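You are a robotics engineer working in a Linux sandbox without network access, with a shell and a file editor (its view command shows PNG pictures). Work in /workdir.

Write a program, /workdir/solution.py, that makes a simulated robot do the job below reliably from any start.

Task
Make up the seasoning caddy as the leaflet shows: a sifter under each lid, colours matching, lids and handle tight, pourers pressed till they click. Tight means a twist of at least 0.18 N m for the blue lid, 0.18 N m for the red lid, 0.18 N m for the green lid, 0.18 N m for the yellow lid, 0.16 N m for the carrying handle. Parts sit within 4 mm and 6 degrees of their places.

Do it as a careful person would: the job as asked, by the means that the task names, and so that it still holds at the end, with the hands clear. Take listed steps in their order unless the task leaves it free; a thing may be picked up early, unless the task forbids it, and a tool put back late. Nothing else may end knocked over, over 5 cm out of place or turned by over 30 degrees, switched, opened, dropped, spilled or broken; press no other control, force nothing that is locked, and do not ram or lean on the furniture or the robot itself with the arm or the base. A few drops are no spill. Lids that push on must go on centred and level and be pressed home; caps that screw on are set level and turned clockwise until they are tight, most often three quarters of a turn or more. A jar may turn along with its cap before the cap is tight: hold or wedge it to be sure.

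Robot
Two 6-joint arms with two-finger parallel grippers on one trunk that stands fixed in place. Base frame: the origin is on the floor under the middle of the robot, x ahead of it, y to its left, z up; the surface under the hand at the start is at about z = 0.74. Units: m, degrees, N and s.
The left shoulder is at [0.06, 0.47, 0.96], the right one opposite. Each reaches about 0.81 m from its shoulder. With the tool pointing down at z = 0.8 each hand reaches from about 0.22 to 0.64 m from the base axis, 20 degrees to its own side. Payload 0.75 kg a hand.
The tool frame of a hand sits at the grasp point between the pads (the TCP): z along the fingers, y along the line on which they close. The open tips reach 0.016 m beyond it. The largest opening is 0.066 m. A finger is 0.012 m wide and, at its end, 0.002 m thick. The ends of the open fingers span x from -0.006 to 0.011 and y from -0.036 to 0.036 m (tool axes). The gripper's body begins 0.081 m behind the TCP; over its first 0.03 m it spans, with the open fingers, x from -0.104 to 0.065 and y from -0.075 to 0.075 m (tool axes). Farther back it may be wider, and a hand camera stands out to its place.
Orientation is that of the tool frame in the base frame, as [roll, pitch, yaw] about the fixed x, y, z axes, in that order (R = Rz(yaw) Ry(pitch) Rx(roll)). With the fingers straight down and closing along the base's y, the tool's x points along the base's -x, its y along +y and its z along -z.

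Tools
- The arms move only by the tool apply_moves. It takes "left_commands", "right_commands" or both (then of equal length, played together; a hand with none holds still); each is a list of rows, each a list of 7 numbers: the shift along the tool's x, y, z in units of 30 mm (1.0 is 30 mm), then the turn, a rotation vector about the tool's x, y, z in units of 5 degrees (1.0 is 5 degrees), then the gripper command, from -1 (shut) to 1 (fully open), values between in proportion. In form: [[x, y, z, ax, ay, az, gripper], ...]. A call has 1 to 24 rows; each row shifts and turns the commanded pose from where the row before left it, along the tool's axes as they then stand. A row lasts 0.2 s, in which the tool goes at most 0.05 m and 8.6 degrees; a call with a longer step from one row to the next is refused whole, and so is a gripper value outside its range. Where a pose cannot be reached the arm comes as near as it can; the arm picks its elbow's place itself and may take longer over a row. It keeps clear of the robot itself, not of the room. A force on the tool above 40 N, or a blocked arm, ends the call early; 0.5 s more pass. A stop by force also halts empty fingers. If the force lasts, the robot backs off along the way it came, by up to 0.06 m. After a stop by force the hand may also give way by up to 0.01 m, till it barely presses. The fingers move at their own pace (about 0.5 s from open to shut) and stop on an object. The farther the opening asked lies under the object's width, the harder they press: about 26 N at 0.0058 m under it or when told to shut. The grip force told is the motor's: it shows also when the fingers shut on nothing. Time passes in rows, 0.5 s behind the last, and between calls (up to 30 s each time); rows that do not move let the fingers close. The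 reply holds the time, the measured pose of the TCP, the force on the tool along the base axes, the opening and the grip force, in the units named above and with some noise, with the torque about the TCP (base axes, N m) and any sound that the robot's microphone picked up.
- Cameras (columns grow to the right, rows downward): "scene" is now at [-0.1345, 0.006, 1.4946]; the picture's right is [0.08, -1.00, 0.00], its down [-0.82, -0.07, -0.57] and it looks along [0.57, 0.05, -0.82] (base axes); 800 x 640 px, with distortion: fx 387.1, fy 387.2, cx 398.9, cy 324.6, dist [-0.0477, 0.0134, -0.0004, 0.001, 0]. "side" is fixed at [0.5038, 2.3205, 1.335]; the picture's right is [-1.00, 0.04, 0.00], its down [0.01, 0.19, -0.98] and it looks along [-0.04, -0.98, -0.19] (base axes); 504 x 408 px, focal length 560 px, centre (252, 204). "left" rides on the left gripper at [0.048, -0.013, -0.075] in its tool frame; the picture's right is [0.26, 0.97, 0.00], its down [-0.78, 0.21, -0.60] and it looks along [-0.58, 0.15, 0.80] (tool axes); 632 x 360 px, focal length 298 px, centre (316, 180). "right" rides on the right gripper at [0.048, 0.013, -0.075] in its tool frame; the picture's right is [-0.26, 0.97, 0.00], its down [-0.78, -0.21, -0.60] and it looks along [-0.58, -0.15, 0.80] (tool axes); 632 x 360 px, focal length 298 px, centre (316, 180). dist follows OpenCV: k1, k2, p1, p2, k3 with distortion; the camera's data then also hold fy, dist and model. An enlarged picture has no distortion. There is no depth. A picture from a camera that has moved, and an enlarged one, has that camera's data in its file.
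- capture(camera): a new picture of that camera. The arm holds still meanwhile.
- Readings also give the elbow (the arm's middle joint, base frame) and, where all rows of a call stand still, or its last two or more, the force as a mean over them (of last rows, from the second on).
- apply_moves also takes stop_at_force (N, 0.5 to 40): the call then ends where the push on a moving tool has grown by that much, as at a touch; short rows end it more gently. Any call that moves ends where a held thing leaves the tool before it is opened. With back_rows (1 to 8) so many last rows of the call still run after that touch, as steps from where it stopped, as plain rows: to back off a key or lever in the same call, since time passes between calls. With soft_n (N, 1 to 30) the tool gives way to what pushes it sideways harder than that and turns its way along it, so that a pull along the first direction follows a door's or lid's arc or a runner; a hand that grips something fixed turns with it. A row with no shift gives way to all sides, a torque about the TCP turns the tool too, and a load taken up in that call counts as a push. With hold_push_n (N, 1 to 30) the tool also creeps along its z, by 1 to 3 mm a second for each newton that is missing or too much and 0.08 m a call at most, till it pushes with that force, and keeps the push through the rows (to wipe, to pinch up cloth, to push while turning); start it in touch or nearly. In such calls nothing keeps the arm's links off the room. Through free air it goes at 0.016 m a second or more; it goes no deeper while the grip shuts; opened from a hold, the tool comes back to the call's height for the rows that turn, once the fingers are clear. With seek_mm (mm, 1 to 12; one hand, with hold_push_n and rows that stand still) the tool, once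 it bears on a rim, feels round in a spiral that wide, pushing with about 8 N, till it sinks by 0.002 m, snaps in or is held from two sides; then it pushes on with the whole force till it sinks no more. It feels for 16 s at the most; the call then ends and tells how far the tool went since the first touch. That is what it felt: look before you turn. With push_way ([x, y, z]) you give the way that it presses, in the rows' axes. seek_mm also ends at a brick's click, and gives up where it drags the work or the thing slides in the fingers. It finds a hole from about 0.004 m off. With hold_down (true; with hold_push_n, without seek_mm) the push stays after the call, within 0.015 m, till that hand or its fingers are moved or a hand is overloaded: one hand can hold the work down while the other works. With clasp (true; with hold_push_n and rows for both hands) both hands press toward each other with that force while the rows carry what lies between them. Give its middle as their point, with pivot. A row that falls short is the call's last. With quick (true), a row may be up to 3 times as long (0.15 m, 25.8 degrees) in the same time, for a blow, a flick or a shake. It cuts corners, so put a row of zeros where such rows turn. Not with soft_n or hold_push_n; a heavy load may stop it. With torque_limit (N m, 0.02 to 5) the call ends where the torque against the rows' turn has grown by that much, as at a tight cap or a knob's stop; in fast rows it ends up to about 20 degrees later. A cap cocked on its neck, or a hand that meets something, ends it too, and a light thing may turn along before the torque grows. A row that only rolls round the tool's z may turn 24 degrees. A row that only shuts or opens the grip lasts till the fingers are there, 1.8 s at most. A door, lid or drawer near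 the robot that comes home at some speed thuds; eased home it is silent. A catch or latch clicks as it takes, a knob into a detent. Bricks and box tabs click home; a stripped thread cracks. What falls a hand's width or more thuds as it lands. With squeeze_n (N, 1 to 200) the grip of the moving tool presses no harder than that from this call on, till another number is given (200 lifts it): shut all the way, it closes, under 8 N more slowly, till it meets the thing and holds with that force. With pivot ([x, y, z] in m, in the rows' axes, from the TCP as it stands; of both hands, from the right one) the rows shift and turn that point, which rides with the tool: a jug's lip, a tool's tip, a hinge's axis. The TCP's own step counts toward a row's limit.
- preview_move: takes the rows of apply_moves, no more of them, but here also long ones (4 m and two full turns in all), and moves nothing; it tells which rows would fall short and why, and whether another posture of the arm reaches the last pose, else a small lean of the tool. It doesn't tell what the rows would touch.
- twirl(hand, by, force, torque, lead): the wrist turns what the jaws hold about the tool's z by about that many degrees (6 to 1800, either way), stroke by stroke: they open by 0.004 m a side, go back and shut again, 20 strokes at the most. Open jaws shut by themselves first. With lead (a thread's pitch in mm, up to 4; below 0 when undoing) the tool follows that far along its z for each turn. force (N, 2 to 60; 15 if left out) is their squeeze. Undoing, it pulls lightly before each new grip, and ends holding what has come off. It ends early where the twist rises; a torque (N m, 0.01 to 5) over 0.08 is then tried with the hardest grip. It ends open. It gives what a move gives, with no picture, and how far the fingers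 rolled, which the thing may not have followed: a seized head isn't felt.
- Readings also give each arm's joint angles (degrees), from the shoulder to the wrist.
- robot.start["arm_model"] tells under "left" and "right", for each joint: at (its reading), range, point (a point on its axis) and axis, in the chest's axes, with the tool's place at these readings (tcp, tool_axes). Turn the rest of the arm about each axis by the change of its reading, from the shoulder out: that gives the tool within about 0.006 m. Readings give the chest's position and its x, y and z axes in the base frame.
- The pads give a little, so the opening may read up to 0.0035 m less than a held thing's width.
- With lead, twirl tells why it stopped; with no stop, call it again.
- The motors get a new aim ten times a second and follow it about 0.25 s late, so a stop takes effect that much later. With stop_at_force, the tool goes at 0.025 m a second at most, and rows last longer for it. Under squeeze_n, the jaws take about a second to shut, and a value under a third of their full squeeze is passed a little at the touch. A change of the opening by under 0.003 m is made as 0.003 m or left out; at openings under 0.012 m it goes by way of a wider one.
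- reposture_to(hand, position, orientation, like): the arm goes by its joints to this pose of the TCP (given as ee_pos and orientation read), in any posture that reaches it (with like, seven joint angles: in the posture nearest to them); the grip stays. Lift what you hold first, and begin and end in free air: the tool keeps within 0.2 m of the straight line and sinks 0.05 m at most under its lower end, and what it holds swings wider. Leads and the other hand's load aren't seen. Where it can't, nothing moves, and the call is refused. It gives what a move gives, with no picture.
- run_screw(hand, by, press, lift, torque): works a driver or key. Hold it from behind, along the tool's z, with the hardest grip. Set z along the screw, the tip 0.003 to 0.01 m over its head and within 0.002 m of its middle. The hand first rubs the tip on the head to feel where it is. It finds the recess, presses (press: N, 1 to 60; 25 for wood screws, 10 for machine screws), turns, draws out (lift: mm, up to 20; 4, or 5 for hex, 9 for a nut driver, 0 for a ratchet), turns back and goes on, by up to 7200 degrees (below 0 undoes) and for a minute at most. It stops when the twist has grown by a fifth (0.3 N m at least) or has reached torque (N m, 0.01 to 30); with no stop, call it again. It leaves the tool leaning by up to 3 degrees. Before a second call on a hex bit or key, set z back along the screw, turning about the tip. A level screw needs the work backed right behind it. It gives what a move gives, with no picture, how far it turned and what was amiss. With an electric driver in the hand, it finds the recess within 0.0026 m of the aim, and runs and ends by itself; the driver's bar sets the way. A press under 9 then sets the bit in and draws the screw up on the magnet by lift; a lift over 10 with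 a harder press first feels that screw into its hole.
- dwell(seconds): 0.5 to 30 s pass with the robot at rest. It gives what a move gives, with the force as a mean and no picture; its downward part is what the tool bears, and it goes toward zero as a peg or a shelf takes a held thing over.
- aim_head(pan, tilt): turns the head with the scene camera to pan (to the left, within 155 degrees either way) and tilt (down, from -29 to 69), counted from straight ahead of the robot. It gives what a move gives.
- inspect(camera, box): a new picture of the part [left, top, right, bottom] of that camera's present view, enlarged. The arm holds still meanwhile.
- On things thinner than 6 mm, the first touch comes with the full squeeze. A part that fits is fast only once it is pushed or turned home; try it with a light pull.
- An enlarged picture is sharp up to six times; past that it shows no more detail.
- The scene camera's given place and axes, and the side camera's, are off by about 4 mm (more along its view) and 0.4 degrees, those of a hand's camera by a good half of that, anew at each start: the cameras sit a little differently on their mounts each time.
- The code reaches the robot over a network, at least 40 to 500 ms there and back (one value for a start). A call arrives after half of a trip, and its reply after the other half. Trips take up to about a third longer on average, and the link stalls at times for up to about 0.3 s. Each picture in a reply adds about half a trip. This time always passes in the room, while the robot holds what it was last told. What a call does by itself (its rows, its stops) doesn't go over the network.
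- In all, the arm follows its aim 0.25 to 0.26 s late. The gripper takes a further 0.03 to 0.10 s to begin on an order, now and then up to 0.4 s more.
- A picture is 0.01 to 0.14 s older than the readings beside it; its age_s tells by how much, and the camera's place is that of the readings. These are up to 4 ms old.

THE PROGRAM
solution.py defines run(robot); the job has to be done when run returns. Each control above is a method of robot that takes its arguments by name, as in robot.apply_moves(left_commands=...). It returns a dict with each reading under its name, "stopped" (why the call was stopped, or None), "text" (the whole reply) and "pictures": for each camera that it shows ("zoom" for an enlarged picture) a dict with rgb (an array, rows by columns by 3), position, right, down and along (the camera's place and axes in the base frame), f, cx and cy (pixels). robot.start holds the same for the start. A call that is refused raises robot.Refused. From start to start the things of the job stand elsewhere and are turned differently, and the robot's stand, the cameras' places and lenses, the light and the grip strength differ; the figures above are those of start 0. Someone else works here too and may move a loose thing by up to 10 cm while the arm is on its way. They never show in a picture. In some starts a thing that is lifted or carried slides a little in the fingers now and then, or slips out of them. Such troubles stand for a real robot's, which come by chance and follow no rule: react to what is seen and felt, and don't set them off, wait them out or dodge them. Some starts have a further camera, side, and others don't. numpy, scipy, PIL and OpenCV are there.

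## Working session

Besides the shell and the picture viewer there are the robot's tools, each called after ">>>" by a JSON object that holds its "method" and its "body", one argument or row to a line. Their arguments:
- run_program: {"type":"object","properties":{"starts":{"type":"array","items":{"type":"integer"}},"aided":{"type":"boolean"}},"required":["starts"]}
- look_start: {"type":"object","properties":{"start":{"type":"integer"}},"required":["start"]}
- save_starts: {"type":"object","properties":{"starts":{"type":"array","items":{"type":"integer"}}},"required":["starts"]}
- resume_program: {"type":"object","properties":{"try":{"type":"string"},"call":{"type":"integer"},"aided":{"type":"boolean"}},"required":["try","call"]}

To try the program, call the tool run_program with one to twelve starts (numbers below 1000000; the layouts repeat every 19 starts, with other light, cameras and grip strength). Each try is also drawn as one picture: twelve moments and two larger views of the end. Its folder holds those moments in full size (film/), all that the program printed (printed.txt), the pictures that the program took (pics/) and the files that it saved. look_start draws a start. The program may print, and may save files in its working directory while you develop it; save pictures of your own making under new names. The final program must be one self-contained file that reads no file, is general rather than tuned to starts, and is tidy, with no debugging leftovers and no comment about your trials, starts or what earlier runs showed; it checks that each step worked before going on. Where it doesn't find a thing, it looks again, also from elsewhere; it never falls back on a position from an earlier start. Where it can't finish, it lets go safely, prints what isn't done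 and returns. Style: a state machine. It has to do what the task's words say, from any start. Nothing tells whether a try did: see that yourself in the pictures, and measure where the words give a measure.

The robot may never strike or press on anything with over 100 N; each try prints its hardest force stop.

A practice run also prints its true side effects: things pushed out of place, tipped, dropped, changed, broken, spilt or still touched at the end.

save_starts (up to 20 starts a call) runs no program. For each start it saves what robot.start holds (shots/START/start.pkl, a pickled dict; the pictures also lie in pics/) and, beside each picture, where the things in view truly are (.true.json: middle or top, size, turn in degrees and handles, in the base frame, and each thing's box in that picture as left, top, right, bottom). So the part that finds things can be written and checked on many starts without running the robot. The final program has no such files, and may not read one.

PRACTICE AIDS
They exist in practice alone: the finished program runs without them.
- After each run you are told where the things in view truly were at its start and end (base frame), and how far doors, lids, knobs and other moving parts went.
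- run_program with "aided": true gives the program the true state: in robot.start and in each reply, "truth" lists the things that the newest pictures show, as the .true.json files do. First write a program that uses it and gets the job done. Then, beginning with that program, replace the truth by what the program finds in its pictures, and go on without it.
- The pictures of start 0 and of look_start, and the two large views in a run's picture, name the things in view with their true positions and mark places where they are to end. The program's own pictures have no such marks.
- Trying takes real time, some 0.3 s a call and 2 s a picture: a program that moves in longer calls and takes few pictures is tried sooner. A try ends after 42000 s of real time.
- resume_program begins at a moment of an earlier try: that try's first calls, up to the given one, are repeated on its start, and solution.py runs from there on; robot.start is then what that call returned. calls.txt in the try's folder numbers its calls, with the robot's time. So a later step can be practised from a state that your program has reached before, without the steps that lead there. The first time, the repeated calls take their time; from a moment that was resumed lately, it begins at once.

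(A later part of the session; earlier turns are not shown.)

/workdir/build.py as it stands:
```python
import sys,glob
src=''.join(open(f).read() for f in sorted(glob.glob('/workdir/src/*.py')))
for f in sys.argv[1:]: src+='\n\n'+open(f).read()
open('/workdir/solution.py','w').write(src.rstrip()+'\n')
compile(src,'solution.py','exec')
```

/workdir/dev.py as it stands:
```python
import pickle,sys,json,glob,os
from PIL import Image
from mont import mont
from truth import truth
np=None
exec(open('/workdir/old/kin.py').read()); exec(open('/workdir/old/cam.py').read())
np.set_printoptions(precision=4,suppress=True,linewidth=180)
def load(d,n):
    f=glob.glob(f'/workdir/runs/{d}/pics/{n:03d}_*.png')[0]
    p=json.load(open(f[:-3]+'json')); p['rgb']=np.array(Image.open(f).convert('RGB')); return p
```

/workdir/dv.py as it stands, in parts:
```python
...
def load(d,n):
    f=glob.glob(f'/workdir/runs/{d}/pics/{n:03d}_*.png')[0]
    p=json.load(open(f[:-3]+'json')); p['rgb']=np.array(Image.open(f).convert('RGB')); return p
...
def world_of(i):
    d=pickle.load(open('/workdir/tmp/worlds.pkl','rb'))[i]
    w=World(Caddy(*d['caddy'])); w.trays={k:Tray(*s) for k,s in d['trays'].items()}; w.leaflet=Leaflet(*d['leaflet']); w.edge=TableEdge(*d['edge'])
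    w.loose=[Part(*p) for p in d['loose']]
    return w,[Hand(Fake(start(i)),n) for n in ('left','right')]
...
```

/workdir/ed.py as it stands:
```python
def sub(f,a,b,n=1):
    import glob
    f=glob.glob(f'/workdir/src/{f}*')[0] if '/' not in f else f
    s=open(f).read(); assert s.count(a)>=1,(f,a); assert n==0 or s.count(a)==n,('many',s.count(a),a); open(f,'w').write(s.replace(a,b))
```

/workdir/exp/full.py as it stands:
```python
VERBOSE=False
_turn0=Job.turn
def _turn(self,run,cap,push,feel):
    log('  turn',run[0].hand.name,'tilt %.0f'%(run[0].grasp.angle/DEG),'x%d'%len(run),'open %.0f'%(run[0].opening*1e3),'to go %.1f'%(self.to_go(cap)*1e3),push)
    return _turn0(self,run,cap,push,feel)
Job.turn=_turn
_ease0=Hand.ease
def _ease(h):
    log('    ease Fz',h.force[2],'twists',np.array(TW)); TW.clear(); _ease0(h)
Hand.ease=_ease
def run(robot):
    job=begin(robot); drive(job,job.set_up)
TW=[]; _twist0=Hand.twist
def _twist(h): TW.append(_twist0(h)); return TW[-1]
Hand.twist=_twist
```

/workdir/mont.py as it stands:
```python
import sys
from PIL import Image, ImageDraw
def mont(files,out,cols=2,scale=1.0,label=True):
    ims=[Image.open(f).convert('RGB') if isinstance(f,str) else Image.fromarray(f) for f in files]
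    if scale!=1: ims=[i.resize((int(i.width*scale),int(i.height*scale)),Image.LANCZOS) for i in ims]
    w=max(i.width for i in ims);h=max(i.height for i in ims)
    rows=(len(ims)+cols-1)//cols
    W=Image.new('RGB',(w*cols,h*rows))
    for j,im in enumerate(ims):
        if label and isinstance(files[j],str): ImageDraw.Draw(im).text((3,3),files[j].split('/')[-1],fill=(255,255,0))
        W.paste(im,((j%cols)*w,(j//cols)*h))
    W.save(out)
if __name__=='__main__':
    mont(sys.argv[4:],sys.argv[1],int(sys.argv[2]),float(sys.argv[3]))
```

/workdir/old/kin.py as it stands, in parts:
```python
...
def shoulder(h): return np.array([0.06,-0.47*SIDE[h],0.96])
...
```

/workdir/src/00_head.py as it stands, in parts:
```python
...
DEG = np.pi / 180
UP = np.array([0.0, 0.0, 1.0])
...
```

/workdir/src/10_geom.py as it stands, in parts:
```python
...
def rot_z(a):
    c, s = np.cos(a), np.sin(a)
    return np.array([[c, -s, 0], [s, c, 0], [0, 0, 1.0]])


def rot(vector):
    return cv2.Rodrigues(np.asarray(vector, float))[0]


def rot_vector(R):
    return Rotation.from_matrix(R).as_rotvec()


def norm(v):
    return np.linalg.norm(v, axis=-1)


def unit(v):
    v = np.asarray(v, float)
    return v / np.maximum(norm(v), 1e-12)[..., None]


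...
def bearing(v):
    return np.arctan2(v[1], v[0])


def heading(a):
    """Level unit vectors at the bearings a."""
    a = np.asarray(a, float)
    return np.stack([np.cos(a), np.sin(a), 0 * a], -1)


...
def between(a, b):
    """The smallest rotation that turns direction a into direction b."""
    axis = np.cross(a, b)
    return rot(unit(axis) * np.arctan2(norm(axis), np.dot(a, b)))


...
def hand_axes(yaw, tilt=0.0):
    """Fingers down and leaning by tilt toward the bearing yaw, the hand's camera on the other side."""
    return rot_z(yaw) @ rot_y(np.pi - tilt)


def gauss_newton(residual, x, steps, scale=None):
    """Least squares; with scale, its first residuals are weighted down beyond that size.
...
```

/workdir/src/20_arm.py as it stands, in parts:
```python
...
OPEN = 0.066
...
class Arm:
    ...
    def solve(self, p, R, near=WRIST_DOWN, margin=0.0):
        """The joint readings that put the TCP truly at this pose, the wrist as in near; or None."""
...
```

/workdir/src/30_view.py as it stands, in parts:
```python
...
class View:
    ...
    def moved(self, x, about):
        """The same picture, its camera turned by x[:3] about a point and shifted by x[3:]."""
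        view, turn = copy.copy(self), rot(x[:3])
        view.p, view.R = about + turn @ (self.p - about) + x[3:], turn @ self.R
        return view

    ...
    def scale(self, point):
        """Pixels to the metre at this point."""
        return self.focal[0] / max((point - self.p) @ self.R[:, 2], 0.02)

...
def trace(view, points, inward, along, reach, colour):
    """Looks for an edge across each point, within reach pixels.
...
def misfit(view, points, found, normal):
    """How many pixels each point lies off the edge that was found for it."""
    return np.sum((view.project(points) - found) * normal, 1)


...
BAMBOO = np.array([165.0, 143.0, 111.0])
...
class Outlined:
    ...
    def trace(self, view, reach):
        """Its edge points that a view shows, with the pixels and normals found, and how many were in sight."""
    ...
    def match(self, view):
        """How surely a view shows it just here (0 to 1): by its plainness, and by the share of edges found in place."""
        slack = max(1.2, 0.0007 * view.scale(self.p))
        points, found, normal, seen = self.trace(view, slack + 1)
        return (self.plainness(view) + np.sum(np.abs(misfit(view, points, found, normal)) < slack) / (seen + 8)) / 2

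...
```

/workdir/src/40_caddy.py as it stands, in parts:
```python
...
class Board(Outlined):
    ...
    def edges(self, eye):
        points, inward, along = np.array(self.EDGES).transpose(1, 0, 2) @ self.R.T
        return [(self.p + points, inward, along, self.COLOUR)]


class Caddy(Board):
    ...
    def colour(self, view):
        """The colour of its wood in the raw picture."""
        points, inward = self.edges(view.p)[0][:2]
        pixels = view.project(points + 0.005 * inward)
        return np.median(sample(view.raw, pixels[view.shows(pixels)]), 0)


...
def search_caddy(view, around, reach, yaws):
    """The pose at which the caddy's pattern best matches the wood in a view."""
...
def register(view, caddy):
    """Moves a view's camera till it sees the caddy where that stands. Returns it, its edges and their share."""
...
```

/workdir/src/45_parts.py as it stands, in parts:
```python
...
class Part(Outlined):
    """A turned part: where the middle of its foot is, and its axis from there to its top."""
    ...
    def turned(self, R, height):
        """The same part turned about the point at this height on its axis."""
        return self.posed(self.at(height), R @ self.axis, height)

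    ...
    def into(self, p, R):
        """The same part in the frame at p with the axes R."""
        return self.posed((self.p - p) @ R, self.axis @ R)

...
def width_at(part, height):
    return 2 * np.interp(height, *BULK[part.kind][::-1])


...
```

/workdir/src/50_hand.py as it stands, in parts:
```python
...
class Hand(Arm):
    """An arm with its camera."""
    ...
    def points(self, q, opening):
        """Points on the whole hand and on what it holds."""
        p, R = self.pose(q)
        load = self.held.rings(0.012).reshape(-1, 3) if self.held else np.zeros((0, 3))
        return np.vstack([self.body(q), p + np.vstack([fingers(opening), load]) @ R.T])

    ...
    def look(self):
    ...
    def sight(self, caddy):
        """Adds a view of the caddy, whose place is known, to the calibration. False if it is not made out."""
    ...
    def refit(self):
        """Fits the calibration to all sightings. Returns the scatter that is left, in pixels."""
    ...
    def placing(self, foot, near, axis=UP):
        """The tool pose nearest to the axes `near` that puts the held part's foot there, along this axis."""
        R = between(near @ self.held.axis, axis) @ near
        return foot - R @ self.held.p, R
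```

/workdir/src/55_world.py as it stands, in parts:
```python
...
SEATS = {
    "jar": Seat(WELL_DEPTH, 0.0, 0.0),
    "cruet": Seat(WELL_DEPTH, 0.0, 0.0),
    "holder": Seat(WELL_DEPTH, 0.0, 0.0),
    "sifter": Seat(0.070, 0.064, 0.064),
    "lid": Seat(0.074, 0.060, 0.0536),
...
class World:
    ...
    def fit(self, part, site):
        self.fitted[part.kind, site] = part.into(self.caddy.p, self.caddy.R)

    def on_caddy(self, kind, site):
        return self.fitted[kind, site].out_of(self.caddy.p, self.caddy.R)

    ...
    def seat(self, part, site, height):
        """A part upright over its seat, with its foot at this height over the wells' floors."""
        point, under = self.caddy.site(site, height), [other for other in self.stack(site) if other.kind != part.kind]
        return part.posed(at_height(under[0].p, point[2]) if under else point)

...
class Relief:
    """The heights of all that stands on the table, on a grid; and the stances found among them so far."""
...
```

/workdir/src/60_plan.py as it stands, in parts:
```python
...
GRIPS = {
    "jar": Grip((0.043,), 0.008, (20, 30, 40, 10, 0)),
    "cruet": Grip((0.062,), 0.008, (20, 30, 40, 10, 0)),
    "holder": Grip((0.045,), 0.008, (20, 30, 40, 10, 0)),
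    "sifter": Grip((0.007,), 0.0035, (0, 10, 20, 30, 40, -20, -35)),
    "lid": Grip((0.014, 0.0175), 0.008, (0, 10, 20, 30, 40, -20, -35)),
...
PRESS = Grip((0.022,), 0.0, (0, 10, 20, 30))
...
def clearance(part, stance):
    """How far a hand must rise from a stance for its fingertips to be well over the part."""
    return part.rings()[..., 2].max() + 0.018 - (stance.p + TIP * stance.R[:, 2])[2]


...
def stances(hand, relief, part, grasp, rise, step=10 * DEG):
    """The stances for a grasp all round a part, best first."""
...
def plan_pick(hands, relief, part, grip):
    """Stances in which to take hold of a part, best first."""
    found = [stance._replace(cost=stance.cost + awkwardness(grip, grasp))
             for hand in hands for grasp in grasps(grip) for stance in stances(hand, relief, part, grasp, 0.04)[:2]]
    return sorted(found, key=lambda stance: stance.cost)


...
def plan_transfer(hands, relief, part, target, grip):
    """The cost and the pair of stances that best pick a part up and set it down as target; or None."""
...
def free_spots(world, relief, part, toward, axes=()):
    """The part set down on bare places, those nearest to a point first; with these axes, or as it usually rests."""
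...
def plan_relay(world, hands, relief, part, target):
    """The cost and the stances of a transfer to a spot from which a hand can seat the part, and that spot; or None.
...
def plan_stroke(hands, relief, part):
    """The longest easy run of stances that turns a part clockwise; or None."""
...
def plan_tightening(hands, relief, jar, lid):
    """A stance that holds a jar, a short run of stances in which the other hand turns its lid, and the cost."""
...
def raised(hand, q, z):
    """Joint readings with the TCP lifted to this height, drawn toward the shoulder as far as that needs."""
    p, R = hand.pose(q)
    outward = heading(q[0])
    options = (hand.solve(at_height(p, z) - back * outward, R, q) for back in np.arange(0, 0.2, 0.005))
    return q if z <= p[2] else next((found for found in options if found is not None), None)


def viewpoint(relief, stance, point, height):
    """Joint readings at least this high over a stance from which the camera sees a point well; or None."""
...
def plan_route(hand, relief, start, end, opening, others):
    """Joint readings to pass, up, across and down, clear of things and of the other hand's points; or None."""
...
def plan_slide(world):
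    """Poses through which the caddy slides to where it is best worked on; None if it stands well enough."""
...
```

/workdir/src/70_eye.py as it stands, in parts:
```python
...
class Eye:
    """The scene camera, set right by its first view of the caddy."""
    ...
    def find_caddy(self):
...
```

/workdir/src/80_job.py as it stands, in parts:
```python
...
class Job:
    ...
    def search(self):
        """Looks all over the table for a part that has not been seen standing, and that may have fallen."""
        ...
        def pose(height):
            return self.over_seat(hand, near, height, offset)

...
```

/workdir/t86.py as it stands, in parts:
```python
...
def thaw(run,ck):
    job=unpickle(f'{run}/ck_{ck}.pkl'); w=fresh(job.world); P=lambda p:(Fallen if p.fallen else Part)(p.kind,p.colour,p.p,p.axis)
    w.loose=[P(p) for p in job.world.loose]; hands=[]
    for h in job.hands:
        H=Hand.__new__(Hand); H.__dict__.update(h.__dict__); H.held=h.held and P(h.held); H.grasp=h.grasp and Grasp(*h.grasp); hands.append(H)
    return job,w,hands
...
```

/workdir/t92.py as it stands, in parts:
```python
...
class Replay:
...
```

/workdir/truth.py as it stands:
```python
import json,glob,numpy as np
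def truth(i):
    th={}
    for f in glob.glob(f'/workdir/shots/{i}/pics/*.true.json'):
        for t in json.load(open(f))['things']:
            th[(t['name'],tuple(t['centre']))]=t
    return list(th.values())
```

```bash
cd /workdir && cat > t94.py <<'E'
from t92 import *
C=pickle.load(open('tmp/cal_cases.pkl','rb'))
def reg(view,caddy,reaches):
    first,x=view,np.zeros(6)
    for reach in reaches:
        pixels=max(2.0,reach*view.scale(caddy.p)); points,found,normal,seen=caddy.trace(view,pixels)
        def residual(x): return misfit(first.moved(x,caddy.p),points,found,normal),x/([0.1]*3+[0.03]*3)
        x=gauss_newton(residual,x,2,max(0.4,pixels/6)); view=first.moved(x,caddy.p)
    good=np.abs(residual(x)[0])<0.9
    return good.sum()/max(seen,60),good.sum()
A=(0.008,0.006,0.004,0.002,0.001,0.001); B=(0.02,0.015,0.012)+A
def first(h,cad,rise,reaches):
    h.gain=None; view=h.look().moved(np.r_[0,0,0,0,0,rise],cad.p); out=[]
    for _ in range(2):
        seen=search_caddy(view,cad.p,0.08,cad.yaw+np.arange(-12,13,2)*DEG); view.rgb=view.raw*np.float32(BAMBOO/seen.colour(view))
    view=view.moved(np.r_[0,0,cad.yaw-seen.yaw,cad.p-seen.p],seen.p)
    return [reg(view,cad,R)[0] for R in reaches]
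part=int(sys.argv[1]); rng=np.random.default_rng(part); res={}
for run,i,side,calls,state,cal in C[part::2]:
    r=Replay(run,i); h=Hand(r,side); cad=Caddy(*state)
    for n in calls[::2]:
        for name,c in (('zero',0*cal),('wild',cal+np.r_[0,0,unit(rng.normal(size=3))*8*DEG,rng.normal(size=3)*.007,0,0,rng.normal()*DEG,[0]*6])):
            h.calibration=c; h.q=h.rest; r.q=[n]*3
            a,b=first(h,cad,0,(A,B)); more=[first(h,cad,z,(A,B)) for z in (-.025,.025)] if min(a,b)<.8 else [(0,0)]
            res.setdefault(name,[]).append((a,b,max(a,*[m[0] for m in more]),max(b,*[m[1] for m in more])))
for k,v in res.items():
    v=np.array(v); print(k,len(v),'share>.8',(v>.8).sum(0),'between .6 and .8',((v>.6)&(v<=.8)).sum(0),'good min',np.sort(v[:,3])[:6])
E
(timeout 560 python3 t94.py 0 & timeout 560 python3 t94.py 1; wait)
```

```text
zero 52 share>.8 [51 52 52 52] between .6 and .8 [0 0 0 0] good min [0.9204 0.9252 0.9297 0.9672 0.9699 0.9714]
wild 52 share>.8 [34 50 50 51] between .6 and .8 [0 0 0 0] good min [0.4746 0.9307 0.9324 0.9443 0.9529 0.9714]
zero 52 share>.8 [47 51 50 52] between .6 and .8 [0 0 0 0] good min [0.9188 0.9585 0.966  0.9735 0.9736 0.9814]
wild 52 share>.8 [35 48 49 52] between .6 and .8 [1 0 0 0] good min [0.9513 0.987  0.9929 0.9931 0.994  0.9945]
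```

```bash
cd /workdir && cp tmp/cal_cases.pkl tmp/cal_cases0.pkl && PYTHONPATH=. python3 - <<'E'
from ed import sub
sub('40','for reach in (0.008, 0.006, 0.004, 0.002, 0.001, 0.001):','for reach in (0.02, 0.015, 0.012, 0.008, 0.006, 0.004, 0.002, 0.001, 0.001):')
sub('50','if share < 0.6 or len(edges[0]) < 120:','if share < 0.75 or len(edges[0]) < 120:')
E
cat > t95.py <<'E'
from t92 import *
import dv
C=pickle.load(open('tmp/cal_cases0.pkl','rb')); sh=[]; reg0=register
def reg(v,c): o=reg0(v,c); sh.append(o[2]); return o
dv.register=reg
for run,i,side,calls,state,cal in C[int(sys.argv[1])::2]:
    d='runs/'+run; pics=sorted((int(f.split('_')[0]),f.split('_')[1][:-4]) for f in os.listdir(d+'/pics') if f.endswith('png') and not f.startswith('000'))
    k=[j for j,(n,c) in enumerate(pics[:60]) if c=='scene'][0]; pics=pics[k:k+23]; first=[n for n,c in pics if c==side] or calls
    r=Replay(run,i); r.q=[n for n,c in pics[:7]]; sh.clear(); e=Eye(r); cad=e.find_caddy(); h=Hand(r,side); h.q=h.rest; r.q=list(first)
    ok=[h.sight(cad) for n in first]; q=h.solve(cad.p+.03*UP,hand_axes(bearing(cad.p-h.shoulder),20*DEG))
    print(run,side,sum(ok),'%.2f'%h.refit(),'scene %.2f'%sh[0],'least share %.2f'%min(sh[1:]),'tcp diff',np.round((h.pose(q)[0]-h.pose(q,cal)[0])*1e3,1),flush=True)
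E
(timeout 560 python3 t95.py 0 > tmp/o0 & timeout 560 python3 t95.py 1 > tmp/o1; wait); cat tmp/o0 tmp/o1
```

```text
058_start59 left 8 0.30 scene 1.00 least share 0.89 tcp diff [ 0.3 -0.2 -0.6]
058_start60 left 8 0.21 scene 1.00 least share 1.00 tcp diff [ 0. -0. -0.]
058_start62 left 8 0.21 scene 1.00 least share 1.00 tcp diff [-0. -0. -0.]
058_start64 left 8 0.18 scene 1.00 least share 1.00 tcp diff [ 0.  -0.  -0.3]
058_start67 left 8 0.21 scene 1.00 least share 0.99 tcp diff [ 0.  0. -0.]
058_start68 left 8 0.17 scene 1.00 least share 0.99 tcp diff [-0.  0.  0.]
058_start69 left 8 0.22 scene 1.00 least share 0.94 tcp diff [ 0.  0. -0.]
059_start70 left 8 0.23 scene 1.00 least share 0.99 tcp diff [ 0.2 -0.2 -0.2]
059_start71 left 8 0.19 scene 1.00 least share 0.98 tcp diff [0. 0. 0.]
059_start72 left 8 0.18 scene 1.00 least share 1.00 tcp diff [-0.  0.  0.]
059_start73 left 8 0.17 scene 1.00 least share 0.98 tcp diff [ 0. -0.  0.]
059_start74 left 9 0.24 scene 1.00 least share 0.95 tcp diff [ 0.4 -0.2  0.2]
059_start75 left 8 0.21 scene 1.00 least share 1.00 tcp diff [-0.  0.  0.]
058_start59 right 8 0.24 scene 1.00 least share 0.99 tcp diff [ 0.  0. -0.]
058_start60 right 8 0.20 scene 1.00 least share 1.00 tcp diff [-0.  0. -0.]
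058_start62 right 8 0.20 scene 1.00 least share 0.99 tcp diff [ 0. -0.  0.]
058_start64 right 8 0.27 scene 1.00 least share 0.96 tcp diff [-0.2  0.3 -0.2]
058_start67 right 8 0.27 scene 1.00 least share 0.92 tcp diff [ 0. -0. -0.]
058_start68 right 8 0.30 scene 1.00 least share 0.93 tcp diff [ 0.  0. -0.]
058_start69 right 8 0.20 scene 1.00 least share 0.99 tcp diff [ 0.  0. -0.]
059_start70 right 8 0.24 scene 1.00 least share 0.98 tcp diff [-0.  0.  0.]
059_start71 right 8 0.25 scene 1.00 least share 0.92 tcp diff [-0.  0.  0.]
059_start72 right 8 0.21 scene 1.00 least share 0.99 tcp diff [-0. -0.  0.]
059_start73 right 8 0.20 scene 1.00 least share 0.99 tcp diff [ 0.  0. -0.]
059_start74 right 8 0.17 scene 1.00 least share 0.97 tcp diff [ 0. -0. -0.]
059_start75 right 8 0.26 scene 1.00 least share 0.98 tcp diff [-0.  0.  0.]
```

```bash
cd /workdir && cat > t96.py <<'E'
from t86 import *
import re
cks=[(d[5:],int(re.match(r'\[(\d+)',l)[1])) for d in sorted(glob.glob('runs/058_*')) for l in open(d+'/dev.log') if 'checkpoint tighten' in l]
rng=np.random.default_rng(0)
for run,ck in cks[int(sys.argv[1])::2]:
    job,w,hands=thaw(run,ck); site=job.steps[0][1]
    for h in hands: h.q=h.rest; h.mishaps=[]
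    jar,lid=w.on_caddy('jar',site),w.on_caddy('lid',site); r=Relief(w)
    _,hold,R=plan_tightening(hands,Relief(w,[k for k in w.fitted if k[1]==site]),jar,lid); H,T=hold.hand,R[0].hand
    s=''
    for k in range(4):
        d=rng.normal(size=3)*[.0012,.0012,.0007]*(k>0); others=H.points(H.solve(hold.p+d,hold.R,hold.q),.045); tree=cKDTree(others)
        g=lambda q,o:tree.query(T.points(q,o),distance_upper_bound=.2)[0].min()
        v=viewpoint(r,R[0],lid.mark,clearance(lid,R[0]))
        if v is None: s+=' NOVIEW'; continue
        up=raised(T,R[0].q,R[0].p[2]+clearance(lid,R[0])); end=raised(T,R[-1].q,R[-1].p[2]+clearance(lid,R[0])); o=R[0].opening; s+=' |'
        for name,a,b,op in (('in',T.rest,v,OPEN),('down',v,up,OPEN),('out',end,T.rest,o)):
            route=plan_route(T,r,a,b,op,others)
            s+=' %s'%(name+'!!(%.0f,%.0f)'%(g(a,op)*1e3,g(b,op)*1e3) if route is None else '%.0f'%(1e3*min(g(q,op) for a,b in itertools.pairwise(route) for q in np.linspace(a,b,60))))
    print(run[4:],site,'%s%.0f %s%.0f'%(H.name[0],hold.grasp.angle/DEG,T.name[0],R[0].grasp.angle/DEG),'gap %.0f'%(1e3*g(R[0].q,o)),s,flush=True)
E
(timeout 570 python3 t96.py 0 > tmp/o0 2>&1 & timeout 570 python3 t96.py 1 > tmp/o1 2>&1; wait); cat tmp/o0 tmp/o1
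```

```text
start59 blue l50 r20 gap 8  | 29 13 8 | 29 13 7 | 30 12 8 | 29 14 7
start59 red r64 l20 gap 15  | 53 32 32 | 53 33 33 | 51 31 31 | 53 33 32
start59 yellow r64 l20 gap 15  | 51 30 29 | 51 30 29 | 51 30 29 | 50 30 29
start60 red r57 l20 gap 7  | 42 21 21 | 42 22 22 | 41 21 20 | 40 19 20
start60 yellow r64 l20 gap 16  | 52 32 30 | 52 31 30 | 52 31 30 | 54 33 31
start62 red r64 l20 gap 15  | 53 33 33 | 53 32 33 | 51 31 31 | 53 32 33
start62 yellow r64 l20 gap 12  | 48 27 28 | 48 27 28 | 46 26 26 | 49 28 29
start64 red r64 l20 gap 13  | 51 30 32 | 51 30 31 | 50 29 30 | 51 30 31
start64 yellow r64 l50 gap 13  | 69 28 28 | 68 27 27 | 70 28 29 | 69 28 29
start67 red r64 l20 gap 13  | 50 30 31 | 50 30 31 | 51 30 31 | 49 29 30
start67 yellow r57 l20 gap 9  | 41 21 21 | 42 21 22 | 42 20 22 | 42 22 23
start68 red r64 l20 gap 13  | 51 30 31 | 49 29 29 | 50 29 30 | 50 30 30
start68 yellow r64 l20 gap 17  | 54 33 31 | 55 34 31 | 54 34 31 | 54 34 32
start69 red r64 l20 gap 13  | 49 29 30 | 48 28 30 | 49 28 29 | 49 29 30
start69 yellow r57 l50 gap 12  | 66 21 22 | 65 19 21 | 67 21 23 | 68 22 24
start59 blue l50 r20 gap 9  | 31 14 9 | 30 14 9 | 31 13 10 | 31 15 8
start59 green r64 l20 gap 13  | 50 30 29 | 51 30 30 | 49 29 29 | 50 30 30
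start60 blue r64 l20 gap 15  | 53 32 31 | 53 32 32 | 53 32 31 | 53 32 31
start60 green r57 l20 gap 8  | 43 22 21 | 43 23 22 | 41 22 19 | 41 20 20
start62 blue r64 l20 gap 16  | 53 32 30 | 52 31 30 | 52 31 30 | 54 33 32
start62 green r64 l20 gap 15  | 53 32 33 | 53 32 33 | 51 30 31 | 53 32 33
start64 blue r64 l20 gap 17  | 51 32 31 | 52 32 32 | 49 30 30 | 52 33 32
start64 green r64 l20 gap 14  | 50 30 31 | 50 30 31 | 48 29 30 | 49 30 30
start67 blue r64 l20 gap 15  | 52 31 30 | 51 30 29 | 52 32 31 | 52 31 30
start67 green r57 l20 gap 9  | 43 23 20 | 43 23 20 | 42 23 21 | 42 22 19
start68 blue l50 r20 gap 6  | 31 14 11 | 32 16 9 | 32 16 8 | 31 15 9
start68 green r64 l20 gap 14  | 49 29 31 | 47 28 29 | 48 28 30 | 49 29 30
start69 blue r64 l20 gap 14  | 49 29 30 | 49 29 31 | 49 29 31 | 49 29 31
start69 green r64 l20 gap 15  | 49 29 31 | 49 29 31 | 49 29 30 | 50 30 32
```

```bash
cd /workdir && python3 - <<'E'
import os,json
d='runs/059_start74'; P={int(f.split('_')[0]):f for f in os.listdir(d+'/pics') if f.endswith('json')}
s=''; run=0
for l in open(d+'/calls.txt'):
    n,t,_,name=l.split()[:4]; n=int(n)
    if not 520<n<800: continue
    if name=='apply_moves': run+=1; continue
    if run: s+=' m%d'%run; run=0
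    s+=' R' if name=='reposture_to' else ' z' if name=='inspect' else ' %d%s(%s)'%(n,P[n].split('_')[1][0].upper(),','.join('%.0f'%(1e3*x) for x in json.load(open(d+'/pics/'+P[n]))['position']))
    if name=='reposture_to': s+='\n'
print(s)
E
```

```text
Traceback (most recent call last):
  File "<stdin>", line 9, in <module>
KeyError: 521
```

```bash
cd /workdir && python3 - <<'E'
import os,json
d='runs/059_start74'; P=sorted((int(f.split('_')[0]),f) for f in os.listdir(d+'/pics') if f.endswith('json') and not f.startswith('000'))
C=[l.split() for l in open(d+'/calls.txt')]; caps=[int(c[0]) for c in C if c[3] in('capture','inspect')]; print(len(P),len(caps),P[:2],caps[:2],P[-2:],caps[-2:])
P=dict(zip(caps,[f for n,f in P]))
s=''; run=0
for c in C:
    n,name=int(c[0]),c[3]
    if not 500<n<800: continue
    if name=='apply_moves': run+=1; continue
    if run: s+=' m%d'%run; run=0
    s+=' R' if name=='reposture_to' else ' z' if name=='inspect' else ' %s(%s)'%(P[n][:5],','.join('%.0f'%(1e3*x) for x in json.load(open(d+'/pics/'+P[n]))['position']))
    if name=='reposture_to': s+='\n'
print(s)
E
```

```text
200 200 [(9, '009_scene.json'), (10, '010_zoom.json')] [7, 8] [(1054, '1054_left.json'), (1169, '1169_left.json')] [994, 1107]
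 m3 552_r(358,-173,844) m2 R
 z z m1 560_r(506,-374,867) m7 568_r(376,-36,929) m1 570_r(381,-38,921) m3 574_r(380,-38,898) m3 578_r(370,-52,932) m2 R
 R
 R
 z z m2 589_r(365,-52,931) m2 R
 m2 595_l(327,-50,911) m52 650_l(330,-48,907) m2 R
 m2 656_r(392,-178,840) m6 663_l(405,104,919) m25 R
 m4 695_r(396,-173,846) m2 R
 z z m1 702_r(396,-326,852) m7 710_r(435,-42,916) m1 712_r(435,-43,908) m3 716_r(436,-42,888) m3 721_r(417,-60,920) m1 723_r(499,-119,906) m70 795_r(501,-120,901) m1 798_r(514,-183,842) m6 805_l(445,100,906) m23 R
 m4 834_r(517,-181,845) m2 R
 z z m1 842_l(431,323,940) m7 850_l(240,149,907) m1 852_l(241,149,900)
```

```bash
cd /workdir && cat > t97.py <<'E'
from t86 import *
import re
cks=[(d[5:],int(re.match(r'\[(\d+)',l)[1])) for d in sorted(glob.glob('runs/058_*')) for l in open(d+'/dev.log') if 'checkpoint screw' in l]
rng=np.random.default_rng(int(sys.argv[1])); t0=time.time(); n=0
while time.time()-t0<float(sys.argv[2]):
    run,ck=cks[rng.integers(len(cks))]; job,w,hands=thaw(run,ck); part,site=job.steps[0]
    for h in hands: h.q=h.rest; h.mishaps=[]
    state=np.array([.405,.065,-6*DEG])+rng.uniform(-1,1,3)*[.035,.035,6*DEG]; w.caddy=Caddy(*state)
    cap=w.on_caddy(part.kind,site); r=Relief(w); R=plan_stroke(hands,Relief(w,[k for k in w.fitted if k[1]==site]),cap); n+=1
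    if R is None: print(run,ck,site,state,'NOSTROKE'); continue
    T=R[0].hand; O=hands[T is hands[0]]; others=O.points(O.rest,OPEN); o=R[0].opening
    v=viewpoint(r,R[0],cap.mark,clearance(cap,R[0])); up=raised(T,R[0].q,R[0].p[2]+clearance(cap,R[0])); end=raised(T,R[-1].q,R[-1].p[2]+clearance(cap,R[0]))
    bad=[name for name,a,b,op in (('in',T.rest,v,OPEN),('down',v,up,o),('back',end,v,OPEN),('out',v,T.rest,OPEN)) if a is None or b is None or plan_route(T,r,a,b,op,others) is None]
    if bad: print(run,ck,site,state,T.name,R[0].grasp.angle/DEG,len(R),bad,'q0',np.round(R[0].q/DEG),'v',v if v is None else (np.round(v/DEG),T.pose(v)[0]),up is None,end is None,flush=True)
print(n,'cases')
E
(timeout 570 python3 t97.py 0 500 > tmp/o0 2>&1 & timeout 570 python3 t97.py 1 500 > tmp/o1 2>&1; wait); cat tmp/o0 tmp/o1 | cut -c1-260
```

```text
058_start67 651 yellow [ 0.37  0.09 -0.  ] left 29.999999999999996 23 ['in', 'down', 'back', 'out'] q0 [-55.  61.  38.  30.  84. -93.] v None False False
058_start62 571 green [ 0.4   0.04 -0.12] right 20.0 23 ['in', 'down', 'back', 'out'] q0 [ 45.  59.  38.  22.  84. -92.] v None False False
058_start67 516 green [ 0.43  0.08 -0.  ] left 29.999999999999996 23 ['in', 'down', 'back', 'out'] q0 [-57.  61.  38.  30.  84. -95.] v None False False
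058_start64 583 green [ 0.4   0.06 -0.18] left 10.0 24 ['in', 'down', 'back', 'out'] q0 [ -54.   58.   39.   10.   83. -100.] v None False False
058_start59 637 green [ 0.39  0.04 -0.07] left 10.0 25 ['in', 'down', 'back', 'out'] q0 [-56.  58.  39.  10.  81. -97.] v None False False
058_start62 571 green [ 0.4   0.04 -0.12] right 20.0 23 ['in', 'down', 'back', 'out'] q0 [ 44.  59.  39.  22.  84. -92.] v None False False
1016 cases
058_start64 583 green [ 0.39  0.06 -0.04] left 10.0 24 ['in', 'down', 'back', 'out'] q0 [ -54.   58.   39.   10.   83. -100.] v None False False
058_start69 577 green [ 0.42  0.07 -0.18] left 29.999999999999996 22 ['in', 'down', 'back', 'out'] q0 [-61.  61.  38.  34.  82. -95.] v None False False
058_start69 577 green [ 0.4   0.07 -0.13] left 10.0 24 ['in', 'down', 'back', 'out'] q0 [-55.  58.  39.  14.  83. -93.] v None False False
058_start69 577 green [ 0.42  0.09 -0.16] left 29.999999999999996 23 ['in', 'down', 'back', 'out'] q0 [ -60.   61.   38.   34.   85. -100.] v None False False
058_start59 637 green [ 0.4   0.04 -0.17] left 29.999999999999996 23 ['in', 'down', 'back', 'out'] q0 [ -62.   61.   38.   30.   81. -100.] v None False False
058_start67 516 green [ 0.43  0.08 -0.05] left 29.999999999999996 23 ['in', 'down', 'back', 'out'] q0 [-57.  61.  38.  30.  84. -95.] v None False False
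058_start59 751 yellow [ 0.38  0.09 -0.01] left 20.0 23 ['in', 'down', 'back', 'out'] q0 [-52.  59.  38.  20.  80. -95.] v None False False
1005 cases
```

```bash
cd /workdir && PYTHONPATH=. python3 - <<'E'
from ed import sub
sub('60','''    """Joint readings at least this high over a stance from which the camera sees a point well; or None."""
    hand, lean = stance.hand, rot_vector(between(-UP, stance.R[:, 2]))
    for less, z, share in itertools.product((0, 0.4, 0.8), height + np.arange(0, 0.12, 0.012), (1.0, 0.6, 0.0)):
        p, R = stance.p + z * UP, rot(-less * lean) @ stance.R
''','''    """Joint readings at least this high over a stance from which the camera sees a point well; or None.

    If need be, the hand leans less than in the stance, and is drawn back toward the shoulder.
    """
    hand, lean = stance.hand, rot_vector(between(-UP, stance.R[:, 2]))
    heights = height + np.arange(0, 0.12, 0.012)
    for back, less, z, share in itertools.product((0, 0.015, 0.03, 0.05), (0, 0.4, 0.8), heights, (1.0, 0.6, 0.0)):
        p, R = stance.p + z * UP, rot(-less * lean) @ stance.R
''')
sub('60','q = hand.solve(p + np.r_[shift, 0], R, stance.q)','q = hand.solve(p + np.r_[shift, 0] - back * heading(stance.q[0]), R, stance.q)')
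E
cat > t98.py <<'E'
# Monte Carlo of every state's plans and routes, with the caddy and the wanted part moved at random
from t86 import *
import re
cks=[(d[5:],int(re.match(r'\[(\d+)',l)[1]),l.split('checkpoint ')[1].split()[0]) for d in sorted(glob.glob('runs/058_*')) for l in open(d+'/dev.log') if re.search('checkpoint (%s)'%sys.argv[3],l)]
rng=np.random.default_rng(int(sys.argv[1])); t0=time.time(); N=Counter()
def legs(w,r,hands,st,top,h,load=None):
    T=st.hand; O=hands[T is hands[0]]; others=O.points(O.rest,OPEN); v=viewpoint(r,st,top.mark,clearance(top,st)); up=raised(T,st.q,st.p[2]+h)
    return [name for name,a,b,op in (('in',T.rest,v,OPEN),('down',v,up,st.opening),('out',v,T.rest,OPEN)) if a is None or b is None or plan_route(T,load if name=='down' and load else r,a,b,op,others) is None],v
while time.time()-t0<float(sys.argv[2]):
    run,ck,what=cks[rng.integers(len(cks))]; job,w,hands=thaw(run,ck); part,site=job.steps[0]; part=Part(part.kind,part.colour)
    for h in hands: h.q=h.rest; h.mishaps=[]
    state=np.array([.405,.065,-6*DEG])+rng.uniform(-1,1,3)*[.03,.03,6*DEG]; w.caddy=Caddy(*state); bad=[]; v=0; note=''
    at=lambda:Relief(w,[k for k in w.fitted if k[1]==site])
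    if what=='fetch':
        c=[p for p in w.loose if (p.kind,p.colour)==(part.kind,part.colour)]
        if not c: continue
        p=c[0]; w.loose.remove(p); r0=Relief(w); a=rng.uniform(0,7); spot=next(free_spots(w,r0,p,p.p+rng.uniform(.03,.1)*heading(a)),None)
        if spot is None or norm(spot.p-p.p)>.11: continue
        p=spot if spot.upright else spot.turned(rot_z(rng.uniform(0,7)),norm(spot.mark-spot.p)); w.loose.append(p); r=Relief(w); tgt=w.seat(part,site,SEATS[part.kind].rest); r0=Relief(w,[p])
        plan=plan_transfer(hands,r0,p,tgt,GRIPS[p.kind]); note=str(np.round(p.p,3))
        if not plan: N['relay']+=1; plan=plan_relay(w,hands,r0,p,tgt); tgt=None
        if not plan: bad=['NOPLAN']
        else:
            st,pl=plan[1:3]; bad,v=legs(w,r,hands,st,p,clearance(p,st),r0); T=st.hand; O=hands[T is hands[0]]; others=O.points(O.rest,OPEN)
            T.held=p.into(st.p,st.R); T.grasp=st.grasp; T.q=raised(T,st.q,st.p[2]+.04); wd=width_at(p,st.grasp.height)
            if tgt is not None:
                o=stances(T,Relief(w,[p]),tgt,T.grasp,.03); pl=o and min(o,key=lambda s:s.cost+.2*norm(s.q-T.q))
                q=pl and T.solve(*T.placing(w.seat(part,site,SEATS[part.kind].entry+.016).p,pl.R),pl.q) if pl else None
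            else: q=raised(T,pl.q,pl.p[2]+.035)
            if q is None or plan_route(T,r0,T.q,q,wd,others) is None: bad.append('carry' if q is not None else 'over')
            T.held=None
            if tgt is not None and pl:
                w.loose.remove(p); w.fit(tgt,site); b,v2=legs(w,Relief(w),hands,pl,tgt,clearance(tgt,pl)); bad+=['check-'+x for x in b if x!='down']
            note+=' %s %.0f'%(T.name,st.grasp.angle/DEG)
    elif what=='press':
        top=w.on_caddy(part.kind,site); o=plan_pick(hands,at(),top,PRESS)
        bad,v=legs(w,Relief(w),hands,o[0],top,.039) if o else (['NOPLAN'],0)
    elif what=='screw':
        top=w.on_caddy(part.kind,site); R=plan_stroke(hands,at(),top)
        bad,v=legs(w,Relief(w),hands,R[0],top,clearance(top,R[0])) if R else (['NOPLAN'],0)
    elif what=='tighten':
        top=w.on_caddy(part.kind,site); jar=w.on_caddy('jar',site); P=plan_tightening(hands,at(),jar,top)
        if not P: bad=['NOPLAN']
        else:
            bad,v=legs(w,Relief(w),hands,P[1],top,clearance(jar,P[1])); H=P[1].hand; keep=H.rest; H.rest=P[1].q
            b,v=legs(w,Relief(w),hands,P[2][0],top,clearance(top,P[2][0])); bad+=['T'+x for x in b]; H.rest=keep
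    N[what]+=1
    if bad: print(run[4:],ck,what,part,site,np.round(state*[1e3,1e3,1/DEG]),bad,'NOVIEW'*(v is None),note,flush=True)
print(N)
E
(timeout 575 python3 t98.py 0 480 'fetch' > tmp/o0 2>&1 & timeout 575 python3 t98.py 1 480 'screw|press|tighten' > tmp/o1 2>&1; wait); cat tmp/o0 tmp/o1 | cut -c1-200 | head -70
```

```text
Counter({'fetch': 549})
Counter({'screw': 77, 'tighten': 73, 'press': 39})
```

```bash
cd /workdir && sed -i 's/state=np.array(\[.405,.065,-6\*DEG\])+rng.uniform(-1,1,3)\*\[.03,.03,6\*DEG\]/state=np.array([.41,.07,-6*DEG])+rng.uniform(-1,1,3)*[.04,.04,8*DEG]/' t98.py && (timeout 575 python3 t97.py 1 480 > tmp/o0 2>&1 & timeout 575 python3 t98.py 2 500 'press|tighten' > tmp/o1 2>&1; wait); cat tmp/o0 tmp/o1 | cut -c1-200 | head -50
```

```text
998 cases
start68 702 tighten yellow lid yellow [441.  75.  -3.] ['NOPLAN']  
start67 713 tighten yellow lid yellow [449.  89.  -4.] ['NOPLAN']  
start68 702 tighten yellow lid yellow [442.  44.   1.] ['NOPLAN']  
Counter({'tighten': 89, 'press': 51})
```

```bash
cd /workdir && sed -n '/^def world_of/,/^def /p' dv.py | head -20; cat > t99.py <<'E'
from t86 import *
job,w2,_=thaw('058_start68',702)
for i in range(int(sys.argv[1]),19,2):
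    w,hands=world_of(i); x0=w.caddy.state.copy()
    for _ in range(3):
        path=plan_slide(w)
        if path: w.caddy=path[-1]
    s=''; base=w.caddy.state.copy()
    w.loose=[l for l in w.loose if l.kind not in('jar','lid','sifter')]; w.fitted=dict(w2.fitted)
    for dx in (0,.008,.016):
        w.caddy=Caddy(*(base+[dx,0,0])); P=plan_tightening(hands,Relief(w,[k for k in w.fitted if k[1]=='yellow']),w.on_caddy('jar','yellow'),w.on_caddy('lid','yellow'))
        s+=' | %s'%('NONE' if not P else '%.0f %s%.0f %s%.0f'%(P[0],P[1].hand.name[0],P[1].grasp.angle/DEG,P[2][0].hand.name[0],P[2][0].grasp.angle/DEG))
    print(i,'edge %.0f'%(w.edge.p[0]*1e3),np.round(base*[1e3,1e3,1/DEG]),'overhang %.0f'%((w.edge.p[0]-base[0]+.15*np.cos(base[2])+.075*abs(np.sin(base[2])))*1e3),s,flush=True)
E
(timeout 575 python3 t99.py 0 > tmp/o0 2>&1 & timeout 575 python3 t99.py 1 > tmp/o1 2>&1; wait); cat tmp/o0 tmp/o1 | sort -n
```

```text
def world_of(i):
    d=pickle.load(open('/workdir/tmp/worlds.pkl','rb'))[i]
    w=World(Caddy(*d['caddy'])); w.trays={k:Tray(*s) for k,s in d['trays'].items()}; w.leaflet=Leaflet(*d['leaflet']); w.edge=TableEdge(*d['edge'])
    w.loose=[Part(*p) for p in d['loose']]
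    return w,[Hand(Fake(start(i)),n) for n in ('left','right')]
def plot(w,path=(),size=1.6):
0 edge 250 [391.  56. 355.] overhang 15  | 3 r64 l20 | 3 r64 l30 | 4 r64 l30
1 edge 241 [383.  78. 353.] overhang 15  | 3 r64 l20 | 3 r64 l20 | 4 r64 l30
2 edge 242 [386.  80. 354.] overhang 12  | 3 r64 l20 | 3 r64 l20 | 4 r64 l30
3 edge 252 [396.  92.  -7.] overhang 14  | 3 r64 l20 | 4 r64 l30 | 4 r64 l30
4 edge 253 [393.  82. 354.] overhang 17  | 4 r57 l20 | 4 r57 l20 | 5 r57 l30
5 edge 219 [379.  83. 352.] overhang -1  | 3 r64 l20 | 3 r64 l20 | 3 r64 l20
6 edge 302 [427.  79.  -3.] overhang 29  | 4 r64 l50 | 6 r64 l40 | 7 r64 l50
7 edge 307 [436.  80.  -5.] overhang 27  | 5 r64 l40 | 7 r64 l50 | 10 r64 l30
8 edge 224 [380.  56. 353.] overhang 2  | 3 r64 l20 | 3 r64 l20 | 4 r64 l40
9 edge 293 [425.  66.  -5.] overhang 24  | 4 r64 l40 | 4 r64 l50 | 7 r64 l30
10 edge 252 [391.  77. 352.] overhang 20  | 5 r57 l20 | 5 r57 l30 | 5 r57 l50
11 edge 244 [385.  79.  -7.] overhang 18  | 4 r57 l20 | 4 r57 l20 | 4 r57 l20
12 edge 283 [421.  75. 354.] overhang 20  | 4 r64 l40 | 4 r64 l40 | 6 r64 l50
13 edge 249 [391.  61.  -9.] overhang 17  | 3 r64 l20 | 4 r64 l30 | 4 r64 l30
14 edge 294 [423.  78. 354.] overhang 28  | 4 r64 l40 | 5 r64 l50 | 6 r64 l50
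15 edge 293 [423.  87.  -2.] overhang 23  | 6 r57 l40 | 8 r57 l50 | 8 r57 l40
16 edge 295 [428.  84. 357.] overhang 21  | 4 r64 l50 | 6 r64 l40 | 8 r64 l50
17 edge 241 [381.  48. 356.] overhang 15  | 3 r64 l20 | 4 r64 l30 | 4 r64 l30
18 edge 254 [392.  78. 351.] overhang 21  | 3 r64 l20 | 3 r64 l20 | 4 r64 l30
```

```bash
cd /workdir && cat > t100.py <<'E'
from t86 import *
job,w2,_=thaw('058_start68',702); C=pickle.load(open('tmp/cal_cases0.pkl','rb'))
i=int(sys.argv[1]); w,hands=world_of(i)
for _ in range(3):
    path=plan_slide(w)
    if path: w.caddy=path[-1]
base=w.caddy.state.copy(); w.loose=[l for l in w.loose if l.kind not in('jar','lid','sifter')]; w.fitted=dict(w2.fitted); s=''
for k in range(0,26,2):
    for h,c in zip(hands,C[k:k+2]): h.calibration=c[5]
    s+=' |'
    for dx in (0,.008):
        w.caddy=Caddy(*(base+[dx,0,0])); r=Relief(w,[k for k in w.fitted if k[1]=='yellow']); P=plan_tightening(hands,r,w.on_caddy('jar','yellow'),w.on_caddy('lid','yellow'))
        s+=' %s/%d'%('NONE' if not P else '%.0f'%P[0],len(plan_stroke(hands,r,w.on_caddy('lid','yellow')) or []))
print(i,s)
E
(timeout 575 python3 t100.py 7 > tmp/o0 2>&1 & timeout 575 python3 t100.py 15 > tmp/o1 2>&1; wait); cat tmp/o0 tmp/o1
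```

```text
7  | 6/14 8/14 | 6/14 6/14 | 5/13 7/12 | 7/13 7/12 | 6/13 8/12 | 6/14 8/13 | 6/11 7/10 | 4/13 6/12 | 4/15 5/14 | 6/13 6/12 | 6/11 8/10 | 9/12 15/12 | 5/12 6/11
15  | 5/17 8/16 | 5/17 7/16 | 5/16 6/15 | 6/16 8/14 | 8/16 8/15 | 6/16 8/16 | 6/14 7/14 | 5/16 5/15 | 5/18 6/16 | 5/16 6/14 | 6/14 7/13 | 8/16 14/14 | 5/15 6/14
```

```bash
cd /workdir && cp -r src old/src_060 && python3 build.py exp/dev.py exp/full.py exp/drops.py && wc -l solution.py
```

```text
2746 solution.py
```

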